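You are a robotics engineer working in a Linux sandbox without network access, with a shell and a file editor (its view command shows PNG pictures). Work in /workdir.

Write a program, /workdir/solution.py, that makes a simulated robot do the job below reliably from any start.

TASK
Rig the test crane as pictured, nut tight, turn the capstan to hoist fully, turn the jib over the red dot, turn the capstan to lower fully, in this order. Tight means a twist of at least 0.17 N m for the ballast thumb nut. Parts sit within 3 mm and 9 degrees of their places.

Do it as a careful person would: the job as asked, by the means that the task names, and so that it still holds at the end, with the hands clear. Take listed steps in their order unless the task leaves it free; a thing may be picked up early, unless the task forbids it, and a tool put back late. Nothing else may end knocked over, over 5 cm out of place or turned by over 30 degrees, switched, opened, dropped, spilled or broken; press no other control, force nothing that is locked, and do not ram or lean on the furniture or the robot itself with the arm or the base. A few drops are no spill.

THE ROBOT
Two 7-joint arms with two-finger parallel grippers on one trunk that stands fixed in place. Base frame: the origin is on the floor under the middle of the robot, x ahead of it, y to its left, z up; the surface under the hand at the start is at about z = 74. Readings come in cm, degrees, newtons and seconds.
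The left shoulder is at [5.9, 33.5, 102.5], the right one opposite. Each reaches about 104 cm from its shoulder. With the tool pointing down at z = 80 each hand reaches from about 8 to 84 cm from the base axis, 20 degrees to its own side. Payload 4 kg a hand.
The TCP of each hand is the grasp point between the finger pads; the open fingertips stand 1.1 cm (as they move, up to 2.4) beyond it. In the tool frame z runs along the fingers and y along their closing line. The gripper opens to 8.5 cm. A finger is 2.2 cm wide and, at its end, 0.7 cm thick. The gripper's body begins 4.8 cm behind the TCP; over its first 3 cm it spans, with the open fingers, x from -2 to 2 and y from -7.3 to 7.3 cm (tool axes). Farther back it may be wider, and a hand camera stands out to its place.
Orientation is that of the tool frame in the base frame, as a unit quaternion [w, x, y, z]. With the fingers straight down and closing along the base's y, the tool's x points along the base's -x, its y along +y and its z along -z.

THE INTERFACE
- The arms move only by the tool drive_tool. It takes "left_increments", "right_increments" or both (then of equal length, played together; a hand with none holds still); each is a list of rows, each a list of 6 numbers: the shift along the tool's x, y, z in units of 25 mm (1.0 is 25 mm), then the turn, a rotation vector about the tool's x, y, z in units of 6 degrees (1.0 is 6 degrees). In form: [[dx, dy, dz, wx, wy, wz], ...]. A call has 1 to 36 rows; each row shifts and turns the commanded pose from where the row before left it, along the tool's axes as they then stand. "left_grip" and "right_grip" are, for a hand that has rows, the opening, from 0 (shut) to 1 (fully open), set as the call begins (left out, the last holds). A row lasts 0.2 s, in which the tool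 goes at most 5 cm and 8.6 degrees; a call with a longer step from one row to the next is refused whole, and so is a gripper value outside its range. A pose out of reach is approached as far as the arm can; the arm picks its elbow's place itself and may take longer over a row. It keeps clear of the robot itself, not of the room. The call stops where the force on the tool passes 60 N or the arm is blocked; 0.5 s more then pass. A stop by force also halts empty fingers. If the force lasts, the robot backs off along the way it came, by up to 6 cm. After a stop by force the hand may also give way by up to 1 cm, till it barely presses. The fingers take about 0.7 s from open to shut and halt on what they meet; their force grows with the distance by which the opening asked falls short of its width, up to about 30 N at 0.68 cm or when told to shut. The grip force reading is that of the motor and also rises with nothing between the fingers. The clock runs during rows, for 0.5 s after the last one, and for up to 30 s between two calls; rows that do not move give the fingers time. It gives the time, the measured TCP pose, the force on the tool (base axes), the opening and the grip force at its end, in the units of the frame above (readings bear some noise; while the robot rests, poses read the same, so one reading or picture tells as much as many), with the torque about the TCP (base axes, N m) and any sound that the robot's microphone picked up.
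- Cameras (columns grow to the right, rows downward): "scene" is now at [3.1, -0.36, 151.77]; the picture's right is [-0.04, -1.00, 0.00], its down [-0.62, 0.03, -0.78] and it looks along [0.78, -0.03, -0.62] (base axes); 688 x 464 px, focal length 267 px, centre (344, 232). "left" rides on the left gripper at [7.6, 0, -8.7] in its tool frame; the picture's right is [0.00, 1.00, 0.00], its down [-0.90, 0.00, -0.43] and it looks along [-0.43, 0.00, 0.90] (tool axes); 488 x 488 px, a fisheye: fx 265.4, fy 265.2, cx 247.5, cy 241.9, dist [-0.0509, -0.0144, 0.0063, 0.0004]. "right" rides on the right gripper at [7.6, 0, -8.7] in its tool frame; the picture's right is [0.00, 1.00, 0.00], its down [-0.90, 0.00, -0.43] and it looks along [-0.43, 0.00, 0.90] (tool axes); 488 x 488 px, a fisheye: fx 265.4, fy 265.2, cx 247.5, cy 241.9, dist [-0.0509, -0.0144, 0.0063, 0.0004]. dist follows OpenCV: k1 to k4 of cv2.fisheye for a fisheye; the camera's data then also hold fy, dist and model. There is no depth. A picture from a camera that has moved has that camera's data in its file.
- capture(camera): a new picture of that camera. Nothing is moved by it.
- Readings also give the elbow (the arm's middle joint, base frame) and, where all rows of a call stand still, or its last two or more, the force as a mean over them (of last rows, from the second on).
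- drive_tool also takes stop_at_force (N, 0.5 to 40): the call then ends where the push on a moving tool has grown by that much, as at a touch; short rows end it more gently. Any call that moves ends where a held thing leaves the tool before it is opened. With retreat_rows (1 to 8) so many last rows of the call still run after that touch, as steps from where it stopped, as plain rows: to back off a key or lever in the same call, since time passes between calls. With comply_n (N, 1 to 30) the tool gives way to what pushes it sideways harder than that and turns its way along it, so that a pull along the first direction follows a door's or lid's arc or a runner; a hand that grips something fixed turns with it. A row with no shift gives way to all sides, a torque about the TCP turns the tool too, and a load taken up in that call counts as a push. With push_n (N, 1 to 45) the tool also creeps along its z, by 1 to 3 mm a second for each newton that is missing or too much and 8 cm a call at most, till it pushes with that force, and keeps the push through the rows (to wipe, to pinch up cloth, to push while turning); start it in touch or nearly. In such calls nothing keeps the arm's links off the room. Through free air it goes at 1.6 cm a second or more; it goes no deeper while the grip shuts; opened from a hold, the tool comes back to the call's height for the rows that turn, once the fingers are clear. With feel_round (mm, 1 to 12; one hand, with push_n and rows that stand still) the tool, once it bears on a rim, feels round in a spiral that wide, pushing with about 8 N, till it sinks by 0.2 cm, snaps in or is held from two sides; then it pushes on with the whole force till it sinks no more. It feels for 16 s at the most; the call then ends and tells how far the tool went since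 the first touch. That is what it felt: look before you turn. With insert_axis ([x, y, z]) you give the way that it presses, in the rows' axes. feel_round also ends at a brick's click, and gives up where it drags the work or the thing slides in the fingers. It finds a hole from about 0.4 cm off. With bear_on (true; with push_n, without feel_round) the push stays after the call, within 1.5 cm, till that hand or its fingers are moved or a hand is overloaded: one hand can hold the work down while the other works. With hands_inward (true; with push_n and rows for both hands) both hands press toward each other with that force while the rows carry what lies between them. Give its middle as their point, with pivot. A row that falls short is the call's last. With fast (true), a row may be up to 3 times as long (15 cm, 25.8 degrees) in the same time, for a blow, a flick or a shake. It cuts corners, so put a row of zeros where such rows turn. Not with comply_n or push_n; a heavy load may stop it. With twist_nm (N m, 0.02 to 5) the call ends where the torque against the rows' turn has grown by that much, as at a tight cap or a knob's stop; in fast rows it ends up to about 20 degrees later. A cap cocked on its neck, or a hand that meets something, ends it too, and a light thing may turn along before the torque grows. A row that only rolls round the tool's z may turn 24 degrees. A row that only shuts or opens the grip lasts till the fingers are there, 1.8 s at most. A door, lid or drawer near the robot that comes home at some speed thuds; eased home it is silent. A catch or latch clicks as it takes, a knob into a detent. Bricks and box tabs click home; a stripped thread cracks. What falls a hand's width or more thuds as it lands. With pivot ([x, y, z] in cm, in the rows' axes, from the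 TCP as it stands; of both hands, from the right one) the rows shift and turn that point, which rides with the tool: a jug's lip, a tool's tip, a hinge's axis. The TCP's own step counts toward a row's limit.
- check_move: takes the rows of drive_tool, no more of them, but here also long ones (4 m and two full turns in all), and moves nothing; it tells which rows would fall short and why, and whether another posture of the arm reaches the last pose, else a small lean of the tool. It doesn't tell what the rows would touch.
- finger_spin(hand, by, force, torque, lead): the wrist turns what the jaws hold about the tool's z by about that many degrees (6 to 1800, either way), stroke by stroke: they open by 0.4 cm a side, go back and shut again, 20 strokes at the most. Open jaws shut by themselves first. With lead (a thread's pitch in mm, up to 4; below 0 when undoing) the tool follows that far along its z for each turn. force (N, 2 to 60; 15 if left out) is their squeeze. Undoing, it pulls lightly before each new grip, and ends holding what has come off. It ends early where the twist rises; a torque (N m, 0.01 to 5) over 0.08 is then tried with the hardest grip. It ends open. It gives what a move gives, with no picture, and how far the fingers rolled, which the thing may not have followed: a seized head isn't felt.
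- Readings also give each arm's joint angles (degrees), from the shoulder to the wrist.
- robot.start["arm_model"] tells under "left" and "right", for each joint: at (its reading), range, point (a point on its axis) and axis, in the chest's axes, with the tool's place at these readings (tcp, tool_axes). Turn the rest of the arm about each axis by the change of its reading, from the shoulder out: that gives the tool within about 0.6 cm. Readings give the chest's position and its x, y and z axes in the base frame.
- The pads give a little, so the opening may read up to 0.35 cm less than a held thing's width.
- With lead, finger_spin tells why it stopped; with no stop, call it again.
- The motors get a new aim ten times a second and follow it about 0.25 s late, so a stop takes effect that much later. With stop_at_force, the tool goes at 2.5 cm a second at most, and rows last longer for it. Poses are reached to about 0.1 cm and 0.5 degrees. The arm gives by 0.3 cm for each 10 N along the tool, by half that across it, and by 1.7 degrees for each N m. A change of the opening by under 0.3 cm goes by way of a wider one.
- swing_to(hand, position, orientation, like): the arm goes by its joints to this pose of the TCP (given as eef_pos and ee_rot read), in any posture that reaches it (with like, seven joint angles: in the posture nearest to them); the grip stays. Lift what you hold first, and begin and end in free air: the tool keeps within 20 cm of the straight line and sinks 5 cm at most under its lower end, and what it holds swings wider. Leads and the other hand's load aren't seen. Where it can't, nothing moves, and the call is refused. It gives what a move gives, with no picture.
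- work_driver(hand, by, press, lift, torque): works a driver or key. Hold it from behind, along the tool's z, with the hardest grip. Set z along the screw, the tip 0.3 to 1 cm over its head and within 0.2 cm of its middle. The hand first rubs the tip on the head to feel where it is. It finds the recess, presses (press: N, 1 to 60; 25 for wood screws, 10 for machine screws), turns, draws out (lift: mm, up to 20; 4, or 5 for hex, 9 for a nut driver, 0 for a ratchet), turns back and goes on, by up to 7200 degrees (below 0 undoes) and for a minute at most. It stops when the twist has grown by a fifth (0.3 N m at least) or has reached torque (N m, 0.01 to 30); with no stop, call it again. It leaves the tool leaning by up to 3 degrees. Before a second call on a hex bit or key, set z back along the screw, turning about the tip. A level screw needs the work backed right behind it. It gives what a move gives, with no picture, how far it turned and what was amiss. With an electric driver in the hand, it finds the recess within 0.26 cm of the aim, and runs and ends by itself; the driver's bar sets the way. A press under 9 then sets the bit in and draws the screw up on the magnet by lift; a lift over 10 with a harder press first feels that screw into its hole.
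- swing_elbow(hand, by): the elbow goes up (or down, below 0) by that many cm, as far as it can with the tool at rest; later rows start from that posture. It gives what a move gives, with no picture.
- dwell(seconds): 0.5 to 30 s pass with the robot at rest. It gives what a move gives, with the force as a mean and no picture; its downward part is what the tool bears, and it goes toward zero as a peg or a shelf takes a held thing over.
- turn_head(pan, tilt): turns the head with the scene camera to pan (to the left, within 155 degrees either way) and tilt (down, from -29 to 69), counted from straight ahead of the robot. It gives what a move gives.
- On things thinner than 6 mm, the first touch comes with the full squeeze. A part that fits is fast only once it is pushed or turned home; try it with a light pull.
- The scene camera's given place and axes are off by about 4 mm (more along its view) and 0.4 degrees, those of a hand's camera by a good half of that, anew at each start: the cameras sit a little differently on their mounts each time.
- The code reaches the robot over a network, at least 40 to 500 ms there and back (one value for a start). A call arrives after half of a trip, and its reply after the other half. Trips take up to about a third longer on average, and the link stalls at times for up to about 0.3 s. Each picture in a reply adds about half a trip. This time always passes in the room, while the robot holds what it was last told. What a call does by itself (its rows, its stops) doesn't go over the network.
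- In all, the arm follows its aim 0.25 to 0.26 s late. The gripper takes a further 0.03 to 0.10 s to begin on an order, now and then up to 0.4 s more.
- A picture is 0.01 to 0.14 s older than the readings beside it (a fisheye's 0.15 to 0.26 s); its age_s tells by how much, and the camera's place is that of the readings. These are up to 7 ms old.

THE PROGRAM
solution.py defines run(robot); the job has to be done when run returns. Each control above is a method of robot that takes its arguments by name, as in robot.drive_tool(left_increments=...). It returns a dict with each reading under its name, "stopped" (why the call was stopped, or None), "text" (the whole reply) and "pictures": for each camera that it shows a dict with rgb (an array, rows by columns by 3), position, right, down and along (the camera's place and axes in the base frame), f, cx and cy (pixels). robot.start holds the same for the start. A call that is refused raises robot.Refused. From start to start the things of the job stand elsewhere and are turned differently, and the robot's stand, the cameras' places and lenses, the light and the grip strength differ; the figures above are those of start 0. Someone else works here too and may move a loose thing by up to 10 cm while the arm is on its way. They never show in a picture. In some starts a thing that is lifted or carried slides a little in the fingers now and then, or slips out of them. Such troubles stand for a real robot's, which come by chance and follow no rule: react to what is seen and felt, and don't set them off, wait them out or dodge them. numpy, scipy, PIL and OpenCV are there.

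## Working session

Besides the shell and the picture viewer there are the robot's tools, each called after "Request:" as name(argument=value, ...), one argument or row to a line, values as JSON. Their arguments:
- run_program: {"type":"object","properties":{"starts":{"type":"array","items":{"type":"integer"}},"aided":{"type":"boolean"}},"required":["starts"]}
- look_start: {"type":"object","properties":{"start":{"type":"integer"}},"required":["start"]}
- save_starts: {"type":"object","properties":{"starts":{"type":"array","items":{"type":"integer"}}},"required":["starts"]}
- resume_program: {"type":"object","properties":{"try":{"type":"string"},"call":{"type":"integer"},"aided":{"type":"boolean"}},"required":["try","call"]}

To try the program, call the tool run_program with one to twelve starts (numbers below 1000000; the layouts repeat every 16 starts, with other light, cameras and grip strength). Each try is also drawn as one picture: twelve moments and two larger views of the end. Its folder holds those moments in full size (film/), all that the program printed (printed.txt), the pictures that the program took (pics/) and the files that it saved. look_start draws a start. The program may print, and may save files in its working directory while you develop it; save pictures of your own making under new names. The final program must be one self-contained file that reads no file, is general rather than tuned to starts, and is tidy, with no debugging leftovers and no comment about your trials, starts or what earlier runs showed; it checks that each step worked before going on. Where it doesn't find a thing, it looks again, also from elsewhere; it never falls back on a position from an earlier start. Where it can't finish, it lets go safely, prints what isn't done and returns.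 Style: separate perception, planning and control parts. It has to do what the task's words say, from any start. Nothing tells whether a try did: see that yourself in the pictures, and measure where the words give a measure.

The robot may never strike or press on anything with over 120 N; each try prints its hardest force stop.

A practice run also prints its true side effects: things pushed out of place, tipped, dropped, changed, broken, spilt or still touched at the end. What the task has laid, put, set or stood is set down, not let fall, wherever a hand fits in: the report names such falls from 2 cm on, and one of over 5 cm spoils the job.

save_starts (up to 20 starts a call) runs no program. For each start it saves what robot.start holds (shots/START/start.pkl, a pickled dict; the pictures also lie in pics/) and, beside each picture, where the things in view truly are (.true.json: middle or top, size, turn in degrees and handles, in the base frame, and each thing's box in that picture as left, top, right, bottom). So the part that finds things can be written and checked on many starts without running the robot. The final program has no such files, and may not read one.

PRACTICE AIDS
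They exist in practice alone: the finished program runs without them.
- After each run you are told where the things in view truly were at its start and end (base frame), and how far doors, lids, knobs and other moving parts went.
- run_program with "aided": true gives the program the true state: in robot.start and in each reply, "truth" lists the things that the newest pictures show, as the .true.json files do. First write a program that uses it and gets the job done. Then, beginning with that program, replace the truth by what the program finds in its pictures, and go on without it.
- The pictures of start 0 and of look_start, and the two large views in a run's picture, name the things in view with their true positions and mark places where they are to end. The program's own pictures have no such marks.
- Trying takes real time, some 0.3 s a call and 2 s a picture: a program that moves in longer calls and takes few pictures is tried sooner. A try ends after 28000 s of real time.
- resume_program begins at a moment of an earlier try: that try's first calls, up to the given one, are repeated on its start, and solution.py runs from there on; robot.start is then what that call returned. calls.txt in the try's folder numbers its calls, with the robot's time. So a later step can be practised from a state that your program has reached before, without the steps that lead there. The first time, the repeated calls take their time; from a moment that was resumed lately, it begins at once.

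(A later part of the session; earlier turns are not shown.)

View /workdir/pics/a.png

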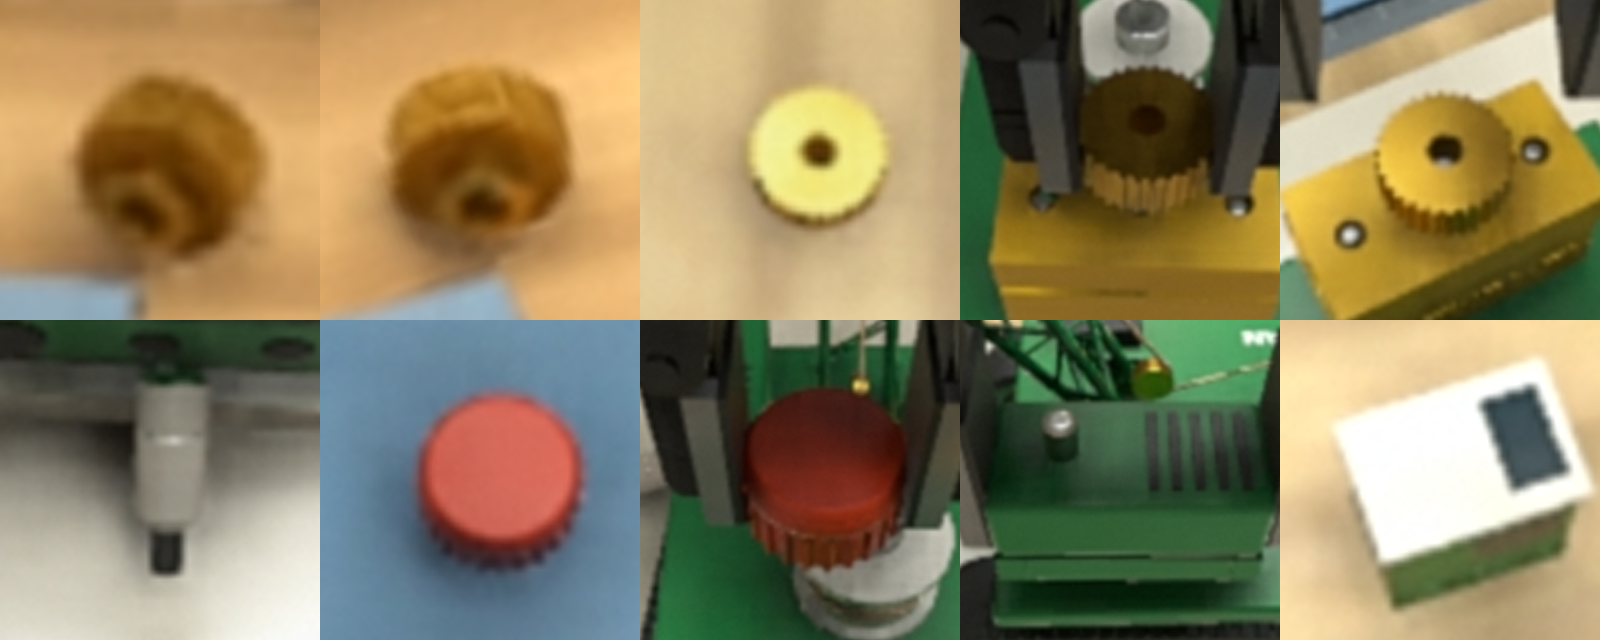

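```bash
cd /workdir; ls; ls src dev runs; cat src/a_geometry.py; cat src/b_shapes.py
```

```text
dev
pics
runs
shots
solution.py
src
start0
tab.py
dev:
V.pkl
arm0.py
base.py
cal_core.py
cal_crane.py
cal_parts.py
cal_site.py
colstat.py
e1.py
e2.py
e3.py
e4.py
e5.py
e6.py
e6lib.py
e7.py
geo.py
show.py

runs:
002_start1
003_start0
004_start0
005_start0
006_start0
007_start10
007_start11
007_start13
007_start2
007_start4
007_start7
007_start8
007_start9
008_start4
009_start4
009_start6
010_start4
011_start20
011_start36
011_start4
011_start52

src:
a_geometry.py
b_shapes.py
import itertools
from dataclasses import dataclass, field

import cv2
import numpy as np
from scipy import ndimage
from scipy.spatial.transform import Rotation

# =============================================================================
# Geometry. Lengths are in cm, angles in degrees, poses are 4 x 4 matrices.
# =============================================================================

X, Y, Z = np.eye(3)


def unit(v):
    v = np.asarray(v, float)
    return v / (np.linalg.norm(v, axis=-1, keepdims=True) + 1e-12)


def wrap(angle, period=360.0):
    return (angle + period / 2) % period - period / 2


def turn(rotvec):
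    return Rotation.from_rotvec(np.asarray(rotvec, float), degrees=True).as_matrix()


def rotvec_of(rotation):
    return Rotation.from_matrix(rotation[:3, :3]).as_rotvec(degrees=True)


def angle_between(a, b):
    return float(np.degrees(np.arccos(np.clip(unit(a) @ unit(b), -1, 1))))


def turn_onto(a, b):
    """The shortest turn that takes direction a to direction b."""
    axis = np.cross(a, b)
    if np.linalg.norm(axis) < 1e-9:
        axis = np.cross(a, X if abs(unit(a)[0]) < 0.9 else Y)
    return turn(unit(axis) * angle_between(a, b))


def pose(position=(0, 0, 0), rotation=None):
    result = np.eye(4)
    result[:3, 3] = position
    if rotation is not None:
        result[:3, :3] = rotation
    return result


def inverse(frame):
    return pose(-frame[:3, :3].T @ frame[:3, 3], frame[:3, :3].T)


def apply(frame, points):
    return np.asarray(points, float) @ frame[:3, :3].T + frame[:3, 3]


def nudged(frame, change):
    """The frame shifted by change[:3] and turned about its origin by change[3:]."""
    return pose(frame[:3, 3] + change[:3], turn(change[3:]) @ frame[:3, :3])


def shifted(frame, offset):
    return pose(frame[:3, 3] + offset, frame[:3, :3])


def difference(frame, reference):
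    """The change that nudges the reference into the frame."""
    return np.r_[frame[:3, 3] - reference[:3, 3], rotvec_of(frame[:3, :3] @ reference[:3, :3].T)]


def heading(vector):
    return float(np.degrees(np.arctan2(vector[1], vector[0])))


def steps(low, high, spacing):
    """Middles of equal pieces, each about as long as the spacing."""
    count = max(1, round(abs(high - low) / spacing))
    return low + (np.arange(count) + 0.5) * (high - low) / count


# =============================================================================
# Shapes of the things: solids, their outlines and their coloured surfaces.
# =============================================================================


@dataclass
class Box:
    low: tuple
    high: tuple
    colour: str = ""
    outlined: bool = True

    def blocks(self, origin, offsets):
        """Where along origin + t * offset each ray enters the box (inf if never)."""
        with np.errstate(divide="ignore", invalid="ignore"):
            a = (np.array(self.low) - origin) / offsets
            b = (np.array(self.high) - origin) / offsets
        enter, leave = np.minimum(a, b).max(-1), np.maximum(a, b).min(-1)
        return np.where((enter < leave) & (leave > 0), enter, np.inf)

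    def edges(self, eye, spacing):
        """Rows of point, tangent and the normals of the two faces that meet there."""
        bounds, rows = np.array([self.low, self.high], float), []
        for axis, i, j in itertools.product(range(3), range(2), range(2)):
            a, b = (axis + 1) % 3, (axis + 2) % 3
            along = steps(bounds[0, axis] + 0.1, bounds[1, axis] - 0.1, spacing)
            row = np.zeros((len(along), 4, 3))
            row[:, 0, axis], row[:, 0, a], row[:, 0, b] = along, bounds[i, a], bounds[j, b]
            row[:, 1, axis], row[:, 2, a], row[:, 3, b] = 1, 2 * i - 1, 2 * j - 1
            rows.append(row)
        return np.concatenate(rows)

    def surface(self, spacing):
        """Rows of point and normal."""
        bounds, rows = np.array([self.low, self.high], float), []
        for axis, side in itertools.product(range(3), range(2)):
            a, b = (axis + 1) % 3, (axis + 2) % 3
            u, v = np.meshgrid(steps(*bounds[:, a], spacing), steps(*bounds[:, b], spacing))
            row = np.zeros((u.size, 2, 3))
            row[:, 0, a], row[:, 0, b], row[:, 0, axis] = u.ravel(), v.ravel(), bounds[side, axis]
            row[:, 1, axis] = 2 * side - 1
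            rows.append(row)
        return np.concatenate(rows)

    def corners(self):
        return np.array(list(itertools.product(*zip(self.low, self.high))), float)

    def contains(self, points, margin=0.0):
        return ((points > np.array(self.low) - margin) & (points < np.array(self.high) + margin)).all(-1)


@dataclass
class Cylinder:
    """An upright cylinder."""
    x: float
    y: float
    bottom: float
    top: float
    radius: float
    colour: str = ""
    outlined: bool = True

    def ring(self, count):
        angles = np.arange(count) * 2 * np.pi / count
        return np.stack([np.cos(angles), np.sin(angles), 0 * angles], -1)

    def blocks(self, origin, offsets):
        start, flat = origin[:2] - (self.x, self.y), offsets[:, :2]
        a, b = (flat ** 2).sum(-1) + 1e-12, flat @ start
        square = b * b - a * (start @ start - self.radius ** 2)
        root = np.sqrt(np.maximum(square, 0))
        with np.errstate(divide="ignore", invalid="ignore"):
            low, high = (self.bottom - origin[2]) / offsets[:, 2], (self.top - origin[2]) / offsets[:, 2]
        enter = np.maximum((-b - root) / a, np.minimum(low, high))
        leave = np.minimum((-b + root) / a, np.maximum(low, high))
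        return np.where((square > 0) & (enter < leave) & (leave > 0), enter, np.inf)

    def edges(self, eye, spacing):
        out, rows = self.ring(max(10, round(6.3 * self.radius / spacing))), []
        for z, normal in ((self.bottom, -Z), (self.top, Z)):
            points = (self.x, self.y, z) + self.radius * out
            rows.append(np.stack([points, np.cross(Z, out), out, 0 * out + normal], 1))
        toward = eye - (self.x, self.y, 0)
        half = np.degrees(np.arccos(min(1.0, self.radius / (np.hypot(*toward[:2]) + 1e-9))))
        heights = steps(self.bottom + 0.05, self.top - 0.05, spacing)[:, None] * Z
        for side in (-1, 1):
            out = turn(Z * (heading(toward) + side * half))[:, 0]
            lean = 0.05 * side * np.cross(Z, out)
            points = (self.x, self.y, 0) + self.radius * out + heights
            rows.append(np.stack(np.broadcast_arrays(points, Z, out + lean, out - lean), 1))
        return np.concatenate(rows)

    def surface(self, spacing):
        out, rows = self.ring(max(6, round(6.3 * self.radius / spacing))), []
        for z in steps(self.bottom, self.top, spacing):
            rows.append(np.stack([(self.x, self.y, z) + self.radius * out, out], 1))
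        for radius in steps(0, self.radius, spacing):
            out = self.ring(max(3, round(6.3 * radius / spacing)))
            for z, normal in ((self.bottom, -Z), (self.top, Z)):
                rows.append(np.stack([(self.x, self.y, z) + radius * out, 0 * out + normal], 1))
        return np.concatenate(rows)

    def corners(self):
        rim = self.radius * self.ring(24)
        return np.concatenate([rim + (self.x, self.y, z) for z in (self.bottom, self.top)])

    def contains(self, points, margin=0.0):
        radial = np.hypot(points[..., 0] - self.x, points[..., 1] - self.y)
        return ((radial < self.radius + margin) & (points[..., 2] > self.bottom - margin)
                & (points[..., 2] < self.top + margin))
```

```bash
cd /workdir; cat dev/geo.py; cat dev/cal_core.py
```

```text
import numpy as np, cv2, pickle
from PIL import Image
def load(p): return pickle.load(open(p,'rb'))
def axes(c):
    M=np.array([c['right'],c['down'],c['along']],float)
    u,_,v=np.linalg.svd(M); return u@v
def project(c,P):
    P=np.asarray(P,float); q=(P-c['position'])@axes(c).T
    if c.get('model')=='fisheye':
        r=np.hypot(q[...,0],q[...,1])+1e-12; th=np.arctan2(r,q[...,2]); k=c['dist']; t2=th*th
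        d=th*(1+t2*(k[0]+t2*(k[1]+t2*(k[2]+t2*k[3]))))/r
        return np.stack([c['f']*d*q[...,0]+c['cx'],c['fy']*d*q[...,1]+c['cy']],-1)
    return np.stack([c['f']*q[...,0]/q[...,2]+c['cx'],c['f']*q[...,1]/q[...,2]+c['cy']],-1)
def ray(c,uv):
    uv=np.asarray(uv,float); x=(uv[...,0]-c['cx'])/c['f']; y=(uv[...,1]-c['cy'])/c.get('fy',c['f'])
    if c.get('model')=='fisheye':
        d=np.hypot(x,y)+1e-12; th=d.copy(); k=c['dist']
        for _ in range(12):
            t2=th*th; th=d/(1+t2*(k[0]+t2*(k[1]+t2*(k[2]+t2*k[3]))))
        q=np.stack([np.sin(th)*x/d,np.sin(th)*y/d,np.cos(th)],-1)
    else:
        q=np.stack([x,y,np.ones_like(x)],-1); q/=np.linalg.norm(q,axis=-1,keepdims=True)
    return q@axes(c)
def onz(c,uv,z):
    d=ray(c,uv); return c['position']+d*((z-c['position'][2])/d[...,2])[...,None]
def tri(cs,uvs):
    A=np.zeros((3,3));b=np.zeros(3)
    for c,uv in zip(cs,uvs):
        d=ray(c,uv);M=np.eye(3)-np.outer(d,d);A+=M;b+=M@c['position']
    P=np.linalg.solve(A,b)
    return P,[float(np.linalg.norm(project(c,P)-uv)) for c,uv in zip(cs,uvs)]
def sample(c,P,interp=cv2.INTER_CUBIC):
    uv=project(c,P).astype(np.float32)
    return cv2.remap(c['rgb'],uv[...,0],uv[...,1],interp)
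def ortho(c,cx,cy,z,half,n=600,grid=1.0,hy=None):
    """top view: x up, y left"""
    hy=hy or half; m=int(n*hy/half)
    xs=cx+half-(np.arange(n)+.5)*2*half/n; ys=cy+hy-(np.arange(m)+.5)*2*hy/m
    X,Y=np.meshgrid(xs,ys,indexing='ij')
    im=sample(c,np.stack([X,Y,np.full_like(X,z)],-1)).copy()
    if grid:
        for x in np.arange(np.ceil((cx-half)/grid)*grid,cx+half,grid):
            r=int((cx+half-x)*n/2/half); cv2.line(im,(0,r),(12,r),(255,0,255),1); cv2.putText(im,'%g'%round(x,2),(13,r+4),0,.4,(255,0,255),1)
            for y in np.arange(np.ceil((cy-hy)/grid)*grid,cy+hy,grid):
                cc=int((cy+hy-y)*n/2/half); cv2.circle(im,(cc,r),1,(255,0,255),-1)
        for y in np.arange(np.ceil((cy-hy)/grid)*grid,cy+hy,grid):
            cc=int((cy+hy-y)*n/2/half); cv2.line(im,(cc,0),(cc,12),(255,0,255),1); cv2.putText(im,'%g'%round(y,2),(cc-10,24),0,.4,(255,0,255),1)
    return im
def look(c,T,half,n=500,up=(0,0,1)):
    """pinhole view toward T, half = half width in cm at T"""
    T=np.array(T,float); a=T-c['position']; a/=np.linalg.norm(a)
    r=np.cross(a,up); r/=np.linalg.norm(r); d=np.cross(a,r)
    s=(np.arange(n)+.5)/n*2*half-half
    P=T+s[None,:,None]*r+s[:,None,None]*d
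    return sample(c,P)
def sheet(ims,cols,path='pics/a.png',labels=None):
    h=max(i.shape[0] for i in ims);w=max(i.shape[1] for i in ims);rows=-(-len(ims)//cols)
    W=np.zeros((rows*h,cols*w,3),np.uint8)
    for k,i in enumerate(ims):
        i=np.ascontiguousarray(i).copy()
        if labels: cv2.putText(i,str(labels[k]),(4,i.shape[0]-6),0,.5,(255,0,255),1)
        W[k//cols*h:k//cols*h+i.shape[0],k%cols*w:k%cols*w+i.shape[1]]=i
    Image.fromarray(W).save(path)
exec(open('/workdir/src/a_geometry.py').read()); exec(open('/workdir/src/b_shapes.py').read())
import sys; sys.path.insert(0,'/workdir/dev')
import geo, pickle
from scipy.optimize import least_squares
def cam_frame(c):
    return pose(c['position'],geo.axes(c).T)
def proj(c,F,P):
    d=dict(c); d['position']=F[:3,3]; d['right'],d['down'],d['along']=F[:3,:3].T
    return geo.project(d,P)
def tip(w): return min(2.39,1.07+np.sqrt(5.715**2-(w/2-.49)**2)-4.304)
def finger_boxes(w):
    t=tip(w);B=[Box((-4,-9,-14),(2.6,9,-4.4))]
    for s in(-1,1):
        for x,y0,y1,z0,z1 in[(1.2,-.05,.9,-4,.08),(1.2,0,1.7,-4,-1.6),(1.9,-.3,3.2,-8,-3.3)]:
            ys=sorted([s*(w/2+y0),s*(w/2+y1)]); B.append(Box((-x,ys[0],t+z0),(x,ys[1],t+z1)))
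    return B
NOM=pose((7.6,0,-8.7),np.array([[0,1,0],[-.9026,0,-.4304],[-.4304,0,.9026]]).T)
def find_edges(img,uv,n,R):
    s=np.arange(-R-1,R+1.01,.5); t=np.stack([-n[:,1],n[:,0]],-1)
    prof=0
    for o in(-1,0,1):
        q=(uv+o*t)[:,None]+s[None,:,None]*n[:,None]
        prof=prof+cv2.remap(img,q[...,0].astype('f4'),q[...,1].astype('f4'),cv2.INTER_CUBIC)/3
    g=np.linalg.norm(ndimage.gaussian_filter1d(prof,1.0,axis=1,order=1,mode='nearest'),axis=-1)*2
    peak=(g[:,1:-1]>=g[:,:-2])&(g[:,1:-1]>g[:,2:])
    sc=np.where(peak,g[:,1:-1]*np.exp(-.5*(s[1:-1]/R)**2*2),0)
    i=sc.argmax(1)+1;k=np.arange(len(i));a,b,c=g[k,i-1],g[k,i],g[k,i+1]
    return s[i]+.5*.5*(a-c)/(a-2*b+c-1e-9),np.where(sc.max(1)>0,b,0)
def calibrate(views,build,x0,free,sig,frames,ranges=(6,4,3,2,2),spacing=.25,gamma=1.0,width=8.5,show=None,verbose=True,sel=None,zoom=None):
    """x: dict of params; mount corr m0..m5; frames(x,i)-> model pose for view i; build(x)->solids"""
    x=dict(x0)
    imgs=[(v['rgb'].astype('f4')/255)**gamma for v in views]
    def camF(x,v):
        m=np.array([x['m%d'%i] for i in range(6)]); return cam_frame(v)@pose(m[:3],turn(m[3:]))
    for R in ranges:
        obs=[]; ref=build(x)
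        def rows_of(x,i):
            v=views[i];F=camF(x,v);M=frames(x,i);eye=apply(inverse(M),F[:3,3]);S=build(x);out=[]
            for s,s0 in zip(S,ref):
                if not s.outlined: continue
                if isinstance(s,Box):
                    r=s0.edges(eye,spacing); lo0,hi0,lo,hi=map(np.array,(s0.low,s0.high,s.low,s.high))
                    r[:,0]=lo+(r[:,0]-lo0)/(hi0-lo0+1e-12)*(hi-lo)
                else:
                    r=s0.edges(eye,spacing)
                    r[:,0,:2]=(r[:,0,:2]-(s0.x,s0.y))*s.radius/s0.radius+(s.x,s.y)
                    r[:,0,2]=s.bottom+(r[:,0,2]-s0.bottom)/(s0.top-s0.bottom+1e-12)*(s.top-s.bottom)
                out.append(r)
            return np.concatenate(out),F,M,eye,S
        for i,v in enumerate(views):
            r,F,M,eye,S=rows_of(x,i);P=r[:,0];d=unit(eye-P)
            f1,f2=(r[:,2]*d).sum(1),(r[:,3]*d).sum(1)
            ok=(np.maximum(f1,f2)>0)&((np.minimum(f1,f2)<0)|(np.minimum(f1,f2)>.25))
            Q=P+.06*d
            own=np.concatenate([np.full(len(s.edges(eye,spacing)),k) for k,s in enumerate(ref) if s.outlined])
            for k,s in enumerate(S): ok&=(s.blocks(eye,Q-eye)>1)|(own==k)
            T=F@inverse(NOM);W=apply(M,P);Pt=apply(inverse(T),W);e=NOM[:3,3]
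            for b in finger_boxes(v.get('width',width)): ok&=b.blocks(e,Pt-e)>1
            if sel: ok&=sel(r,f1,f2,x)
            uv=proj(v,F,W);t=unit(proj(v,F,apply(M,P+.01*r[:,1]))-uv);n=np.stack([-t[:,1],t[:,0]],-1)
            ok&=(np.hypot(*(uv-244).T)<255)&(uv>4).all(1)&(uv<483).all(1)
            if not ok.any(): obs.append((np.zeros(0,int),uv[:0],n[:0],np.zeros(0)));continue
            off,g=find_edges(imgs[i],uv[ok],n[ok],R);good=g>.008
            idx=np.where(ok)[0][good]
            obs.append((idx,uv[idx]+off[good,None]*n[idx],n[idx],np.minimum(g[good]/.04,1)))
        def res(p):
            y=dict(x);y.update(zip(free,p));out=[]
            for i,v in enumerate(views):
                r,F,M,eye,S=rows_of(y,i);idx,q,n,w=obs[i]
                out.append(((proj(v,F,apply(M,r[idx,0]))-q)*n).sum(1)*w)
            return out,y
        p=np.array([x[k] for k in free]);p0=np.array([x0[k] for k in free]);sg=np.array([sig.get(k,.3) for k in free])
        r0=np.concatenate(res(p)[0]);J=np.stack([(np.concatenate(res(p+1e-3*e)[0])-r0)/1e-3 for e in np.eye(len(p))],1)
        dp=np.zeros(len(p))
        for it in range(15):
            r=r0+J@dp;w=1/(1+(r/(R/6))**2)/.5**2
            H=J.T@(J*w[:,None])+np.diag(1/sg**2);dp=np.linalg.solve(H,-J.T@(w*r0)-(p-p0)/sg**2)
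        out,x=res(p+dp)
    sd=np.sqrt(np.diag(np.linalg.inv(H)))
    if verbose:
        print('median res per view',[round(float(np.median(abs(o))),2) if len(o) else None for o in out])
        print({k:round(float(x[k]),3) for k in free})
    if show:
        ims=[]
        for i in show:
            v=views[i];r,F,M,eye,S=rows_of(x,i);idx,q,n,w=obs[i];uv=proj(v,F,apply(M,r[idx,0]))
            c=(uv.min(0)+uv.max(0))/2;h=(uv.max(0)-uv.min(0)).max()/2+8;N=zoom or 640;k=N/2/h
            A=np.array([[k,0,N/2-k*c[0]],[0,k,N/2-k*c[1]]]);im=cv2.warpAffine(v['rgb'],A,(N,N),flags=cv2.INTER_CUBIC)
            for a in uv: cv2.circle(im,tuple(int(t) for t in np.round((a*k+A[:,2])*8)),10,(255,0,255),-1,cv2.LINE_AA,3)
            ims.append(im)
        geo.sheet(ims,3 if not zoom else 1920//zoom)
    return x
```

```bash
cd /workdir; cat dev/arm0.py; cat dev/e6lib.py; cat dev/e7.py
```

```text
import pickle, time
DOWN=np.diag([-1.,1,-1])
SH={'left':np.array([5.9,33.5,102.5]),'right':np.array([5.9,-33.5,102.5])}
def tool(p,yaw,tilt=(0,0,0)): return pose(p,turn(tilt)@turn(Z*yaw)@DOWN)
def tip(w): return min(2.39,1.07+np.sqrt(5.715**2-(w/2-.49)**2)-4.304)
class Bot:
    def __init__(s,robot):
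        s.r=robot; s.last=robot.start; s.arms={h:Arm(s,h) for h in SH}; s.truth=robot.start.get('truth')
class Arm:
    def __init__(s,b,h):
        s.b=b;s.h=h;s.aim=s.now()
    def now(s):
        q=s.b.last[s.h+'_ee_rot'];return pose(s.b.last[s.h+'_eef_pos'],Rotation.from_quat(list(q[1:])+[q[0]]).as_matrix())
    def split(s,T):
        sw=turn_onto(-Z,T[:3,2]);yaw=heading(-(sw.T@T[:3,0]));az=heading(T[:3,3]-SH[s.h])
        mid=az+(168 if s.h=='left' else -168)
        return np.r_[T[:3,3],rotvec_of(sw),mid+wrap(yaw-mid)]
    def rows(s,Ts,step=4.5,rstep=8.0):
        out=[];cur=s.aim
        for T in Ts:
            a,b=s.split(cur),s.split(T)
            if not out:
                j=s.b.last[s.h+'_joint angles'][6];az=heading(cur[:3,3]-SH[s.h]);est=az+(j-170 if s.h=='right' else 170-j);a[6]=est+wrap(a[6]-est)
            n=max(1,int(np.ceil(max(np.linalg.norm((b-a)[:3])/step,(np.linalg.norm((b-a)[3:]))/rstep))))
            for i in range(1,n+1):
                c=a+(b-a)*i/n;N=tool(c[:3],c[6],c[3:6]);d=inverse(cur)@N
                out.append([float(v) for v in np.r_[d[:3,3]/2.5,rotvec_of(d)/6]]);cur=N
        return out
    def show(s,tag,T=None):
        L=s.b.last;h=s.h;N=s.now()
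        extra=[l for l in L['text'].split('\n') if not l.startswith(('left_','right_','chest','head pan','clock','left joints','right joints','truth'))]
        print('%.1f'%L['clock'],h[0],tag,N[:3,3].round(2).tolist(),'err',difference(N,T if T is not None else s.aim).round(2).tolist(),'F',L[h+'_contact_force'],'M',L[h+'_wrist_torque'],'w',L[h+'_gripper_width'],'j7',L[h+'_joint angles'][6],'|'.join(extra).replace('the force on the tool changed by as much as was asked; the commanded pose now lies on the row\'s line, as far along as the tool got','TOUCH')[:500])
    def drive(s,rows,width=None,**k):
        for i in range(0,len(rows),36):
            a={s.h+'_increments':rows[i:i+36]}
            if width is not None: a[s.h+'_grip']=float(np.clip(width/8.5,0,1))
            s.b.last=s.b.r.drive_tool(**a,**k)
            if s.b.last['stopped']: break
        return s.b.last
    def go(s,*Ts,width=None,step=4.5,rstep=8,hold=0,tag='go',**k):
        s.aim=s.now()
        s.drive(s.rows(Ts,step,rstep)+[[0]*6]*hold,width,**k)
        s.aim=Ts[-1]; s.show(tag)
        if s.b.last['stopped'] or np.linalg.norm(s.now()[:3,3]-s.aim[:3,3])>.8: s.aim=s.now()
        return s.b.last['stopped']
    def settle(s,T,tol=.05,n=3):
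        for i in range(n):
            e=difference(T,s.now())
            if np.linalg.norm(e[:2])<tol and np.linalg.norm(e[3:])<.6: break
            s.go(nudged(s.now(),e*np.array([1,1,0,1,1,1])*.6),tag='settle')
        s.show('settled',T)
    def grip(s,width):
        s.drive([[0]*6],width); s.show('grip')
    def push(s,n,rows=3,**k):
        s.drive([[0]*6]*rows,push_n=n,**k); s.show('push %s %s'%(n,k)); s.aim=s.now()
    def snap(s,name):
        r=s.b.r.capture(camera=s.h);d=dict(r['pictures'][s.h]);d['tool']=s.now();d['width']=s.b.last[s.h+'_gripper_width'];d['truth']=r.get('truth');s.b.truth=r.get('truth')
        pickle.dump(d,open(name+'.pkl','wb'));return d
def up(T,d): return shifted(T,Z*d)

def both(b,TL,TR):
    L,R=b.arms['left'],b.arms['right'];L.aim=L.now();R.aim=R.now()
    a,c=L.rows(TL),R.rows(TR);n=max(len(a),len(c));a+=[[0]*6]*(n-len(a));c+=[[0]*6]*(n-len(c))
    b.last=b.r.drive_tool(left_increments=a,right_increments=c)
def things(b): return b.truth['things'] if isinstance(b.truth,dict) else b.truth
def thing(b,name,near,quiet=False):
    c=[x for x in things(b) if x['name']==name]
    if not c: return None
    x=min(c,key=lambda x:np.linalg.norm(np.array(x['centre'][:len(near)])-near))
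    if not quiet: print('   truth',{k:v for k,v in x.items() if k in('name','centre','yaw','tilt','now')})
    return x
# name, grip width, closing offset from yaw, clearance, half height, target (u,v,z), tool yaw at the crane, lead-in
JOBS=[('ballast slab',3.0,.2,.6,(-8.98,0,0),-180,4.4),('ballast slab',3.0,.2,.6,(-8.98,0,1.2),-180,3.2),('ballast slab',3.0,.25,.6,(-8.98,0,2.4),-180,2.0),
('ballast thumb nut',2.4,.45,.75,(-8.98,0,3.6),-90,.8),('engine hood',4.95,.7,1.6,(2.0,3.8,0),-180,.75),('exhaust stack',1.28,1.0,1.9,(3.25,3.8,2.45),-180,.75),
('crane cab',3.6,1.5,2.0,(2.7,-3.7,0),0,.75),('capstan knob',3.0,.3,.9,(-3.4,0,3.28),-90,.85)]
ROUND=('ballast thumb nut','exhaust stack','capstan knob')
def grab(A,name,xy,w,cl,hh,pref,tag):
    b=A.b
    for n in range(3):
        A.go(tool((*xy,90),pref),width=w+2.2,hold=1); A.snap(tag+'_over')
        t=thing(b,name,np.array(xy)); xy=t['centre'][:2]; z0=t['foot_top_z'][0]
        per=180 if name=='ballast slab' or A.h=='left' else 360
        yaw=pref if name in ROUND else pref+wrap(t['yaw']-90-pref,180)
        G=tool((*xy,z0+cl+tip(w)),yaw)
        A.go(up(G,4),hold=1); A.settle(G); A.go(G,step=2); A.grip(0); g=A.now()
        A.go(up(G,6),step=2)
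        if b.last[A.h+'_gripper_width']>w-.5: return inverse(g)@pose((*xy,z0),turn(Z*t['yaw']))
    raise RuntimeError('no grab')
def fetch(b,k,xy,CR):
    L,R=b.arms['left'],b.arms['right']
    name,w,cl,hh,tg,ty,lead=JOBS[k]
    STAGE=apply(CR,(-12,-19,0));STAGE[2]=74
    t=thing(b,name,np.array(xy),True)
    if np.hypot(xy[0]-5.9,xy[1]+33.5)>69 or name in('engine hood','crane cab'):
        H=grab(L,name,xy,w,cl,hh,90,'L%d'%k)
        S=pose(STAGE,turn(Z*-90))@inverse(H)
        if name in ROUND or name=='ballast slab':
            if name in ROUND or abs(L.split(S)[6]-180)>90: S=tool(S[:3,3],180 if name=='ballast slab' else 90)
        print('S yaw',L.split(S)[6])
        L.go(up(S,8),up(S,1.5)); L.go(up(S,-.6),step=.4,stop_at_force=3); L.grip(w+1.8)
        L.go(up(L.aim,10),tool((40,36,96),L.split(L.aim)[6])); xy=STAGE[:2]
    H=grab(R,name,xy,w,cl,hh,ty if name!='crane cab' else -20,'R%d'%k)
    R.go(up(R.now(),9))
    P=CR@pose(tg)
    T=tool(P[:3,3]-Z*0+Z*H[2,3],ty)
    R.go(up(T,lead+6),up(T,lead+.4),hold=1); R.settle(T); R.snap('R%d_hover'%k); t=thing(b,name,T[:3,3])
    off=np.array(t['centre'][:2])-R.now()[:2,3]
    if name=='crane cab': off[1]+=.06
    dy=0 if name in ROUND else wrap(-90-t['yaw'],180)
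    T=tool(T[:3,3]-np.r_[off,0],R.split(R.now())[6]+dy)
    R.settle(T); R.snap('R%d_hover2'%k); thing(b,name,T[:3,3])
    return T
def lower(b,k,T,feel=True):
    R=b.arms['right'];name=JOBS[k][0]
    for i,(dx,dy) in enumerate([(0,0),(0,0),(.08,0),(0,.08),(-.08,0),(0,-.08),(.12,.12),(-.12,.12),(-.12,-.12),(.12,-.12)]):
        if i: R.go(up(R.now(),.2),tag='hop'); R.settle(shifted(T,(dx,dy,0)),n=2)
        goal=R.now();goal[2,3]=T[2,3]-.4
        R.go(goal,step=.3,stop_at_force=4,tag='down'); R.show('vs target',T)
        if R.now()[2,3]-T[2,3]<.3 or not feel: break
def release(b,k,away=True):
    R=b.arms['right'];name,w,cl,hh,tg,ty,lead=JOBS[k]
    R.grip(w+1.2); R.go(up(R.aim,lead+3),hold=1); R.snap('R%d_done'%k); thing(b,name,R.aim[:3,3])
    if away: R.go(up(R.aim,4),tool((44,-26,98),-150))
CRS={4:pose((57.5,-22.5,80.68),turn(Z*-90))}
XY={4:[(43.9,4.7),(64.5,.4),(65.2,9.1),(50.2,25.3),(56.9,2.8),(49.1,18.5),(69.5,19.2),(56.9,12.2)]}

import os,json
def layout():
    n=int(os.getcwd().split('start')[-1].split('_')[0].split('/')[0])%16
    T={}
    for c in ['scene','left','right']:
        for t in json.load(open(f'/workdir/shots/{n}/pics/000_{c}.true.json'))['things']: T[(t['name'],tuple(t['centre']))]=t
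    T=list(T.values());P=[t for t in T if t['name']=='jib'][0]['pivot'];xy=[]
    for nm in dict.fromkeys(j[0] for j in JOBS): xy+=sorted(tuple(t['centre'][:2]) for t in T if t['name']==nm)
    return pose((P[0],P[1],80.68),turn(Z*-90)),xy
def run(robot):
    b=Bot(robot);L,R=b.arms['left'],b.arms['right'];CR,xy=layout()
    n=int(os.getcwd().split('start')[-1].split('/')[0])//16
    L.go(tool((40,36,104),90)); R.go(up(R.now(),6),tool((42,-20,104),-150))
    for k in range(3):
        T=fetch(b,k,xy[k],CR);lower(b,k,T);release(b,k)
    T=fetch(b,3,xy[3],CR);lower(b,3,T,False)
    def tr(name,tag): R.snap(tag);return thing(b,name,R.now()[:3,3])
    print('=====NUT');nut=JOBS[3][0];tr(nut,'n0')
    R.push(3);tr(nut,'n1')
    if n%2==0:
        for i in range(3):
            R.drive([[0,0,0,0,0,2.5]]*4,push_n=3,twist_nm=.15);R.show('roll');tr(nut,'roll%d'%i)
        R.grip(3.3);R.go(tool(R.now()[:3,3],-90),rstep=8)
    for i in range(12):
        b.last=robot.finger_spin(hand='right',by=360 if i else 120,lead=[1.5,1.0,2.0,1.25][n],torque=[.2,.22,.25,.3][n]);R.show('spin');t=tr(nut,'s%d'%i)
        if i and ('twist' in b.last['text'] or 'torque of' in b.last['text'] or 'hold nothing' in b.last['text']): break
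    R.aim=R.now();release(b,3)
    for k in range(4,8):
        print('=====',JOBS[k][0])
        T=fetch(b,k,xy[k],CR);goal=R.now();goal[2,3]=T[2,3]-.4
        R.go(goal,step=.3,stop_at_force=4,tag='down');R.show('vs target',T);tr(JOBS[k][0],'t%d'%k)
        for f in (5,10,15,20,28):
            R.push(f,rows=4);R.show('vs target',T);tr(JOBS[k][0],'t%d_%d'%(k,f))
            if 'click' in b.last['text']: break
        if k<7: release(b,k)
    print('=====CAPSTAN');R.grip(4);c=R.now()[:3,3];R.go(tool(c,10));R.settle(tool(apply(CR,(-3.4,0,0)),10));R.grip(0);tr('capstan','cap0')
    for i in range(6):
        R.drive([[0,0,0,0,0,2]]*5,twist_nm=.25);R.show('turn');tr('capstan','cap%d'%(i+1));thing(b,'hook block',c);thing(b,'jib',c)
        if b.last['stopped']: break
    R.grip(4.2);R.go(up(R.now(),6));R.go(tool(R.now()[:3,3],-180));tr('capstan','cap_rel')
    print('=====SLEW');G=tool(apply(CR,(-8.98,0,1.9+tip(3))),-180);R.go(up(G,8),width=4.6);R.settle(G);R.go(G,step=2);R.grip(0)
    for a in range(10,131,10):
        piv=pose(CR[:3,3]);Ts=[piv@pose(rotation=turn(Z*x))@inverse(piv)@G for x in (a-5,a)]
        R.go(*Ts,tag='slew%d'%a);
        if a%30==10: tr('jib','slew%d'%a)
    R.grip(4.6);R.go(up(R.now(),8));tr('jib','slew_rel')
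    K=tool(apply(piv@pose(rotation=turn(Z*130))@inverse(piv)@CR,(-3.4,0,3.6+tip(3))),-320)
    R.go(up(K,7),width=4.4);R.settle(K);R.go(K,step=2);R.grip(0)
    for i in range(6):
        R.drive([[0,0,0,0,0,-2]]*5,twist_nm=.25);R.show('turn');tr('capstan','low%d'%(i+1));thing(b,'hook block',c);thing(b,'jib',c)
        if b.last['stopped']: break
    R.grip(4.4);R.go(up(R.now(),8));R.go(tool((42,-30,98),-100));tr('jib','end')
    s=robot.capture(camera='scene');d=dict(s['pictures']['scene']);d['truth']=s['truth'];pickle.dump(d,open('scene.pkl','wb'))
    print('x'*3000)
```

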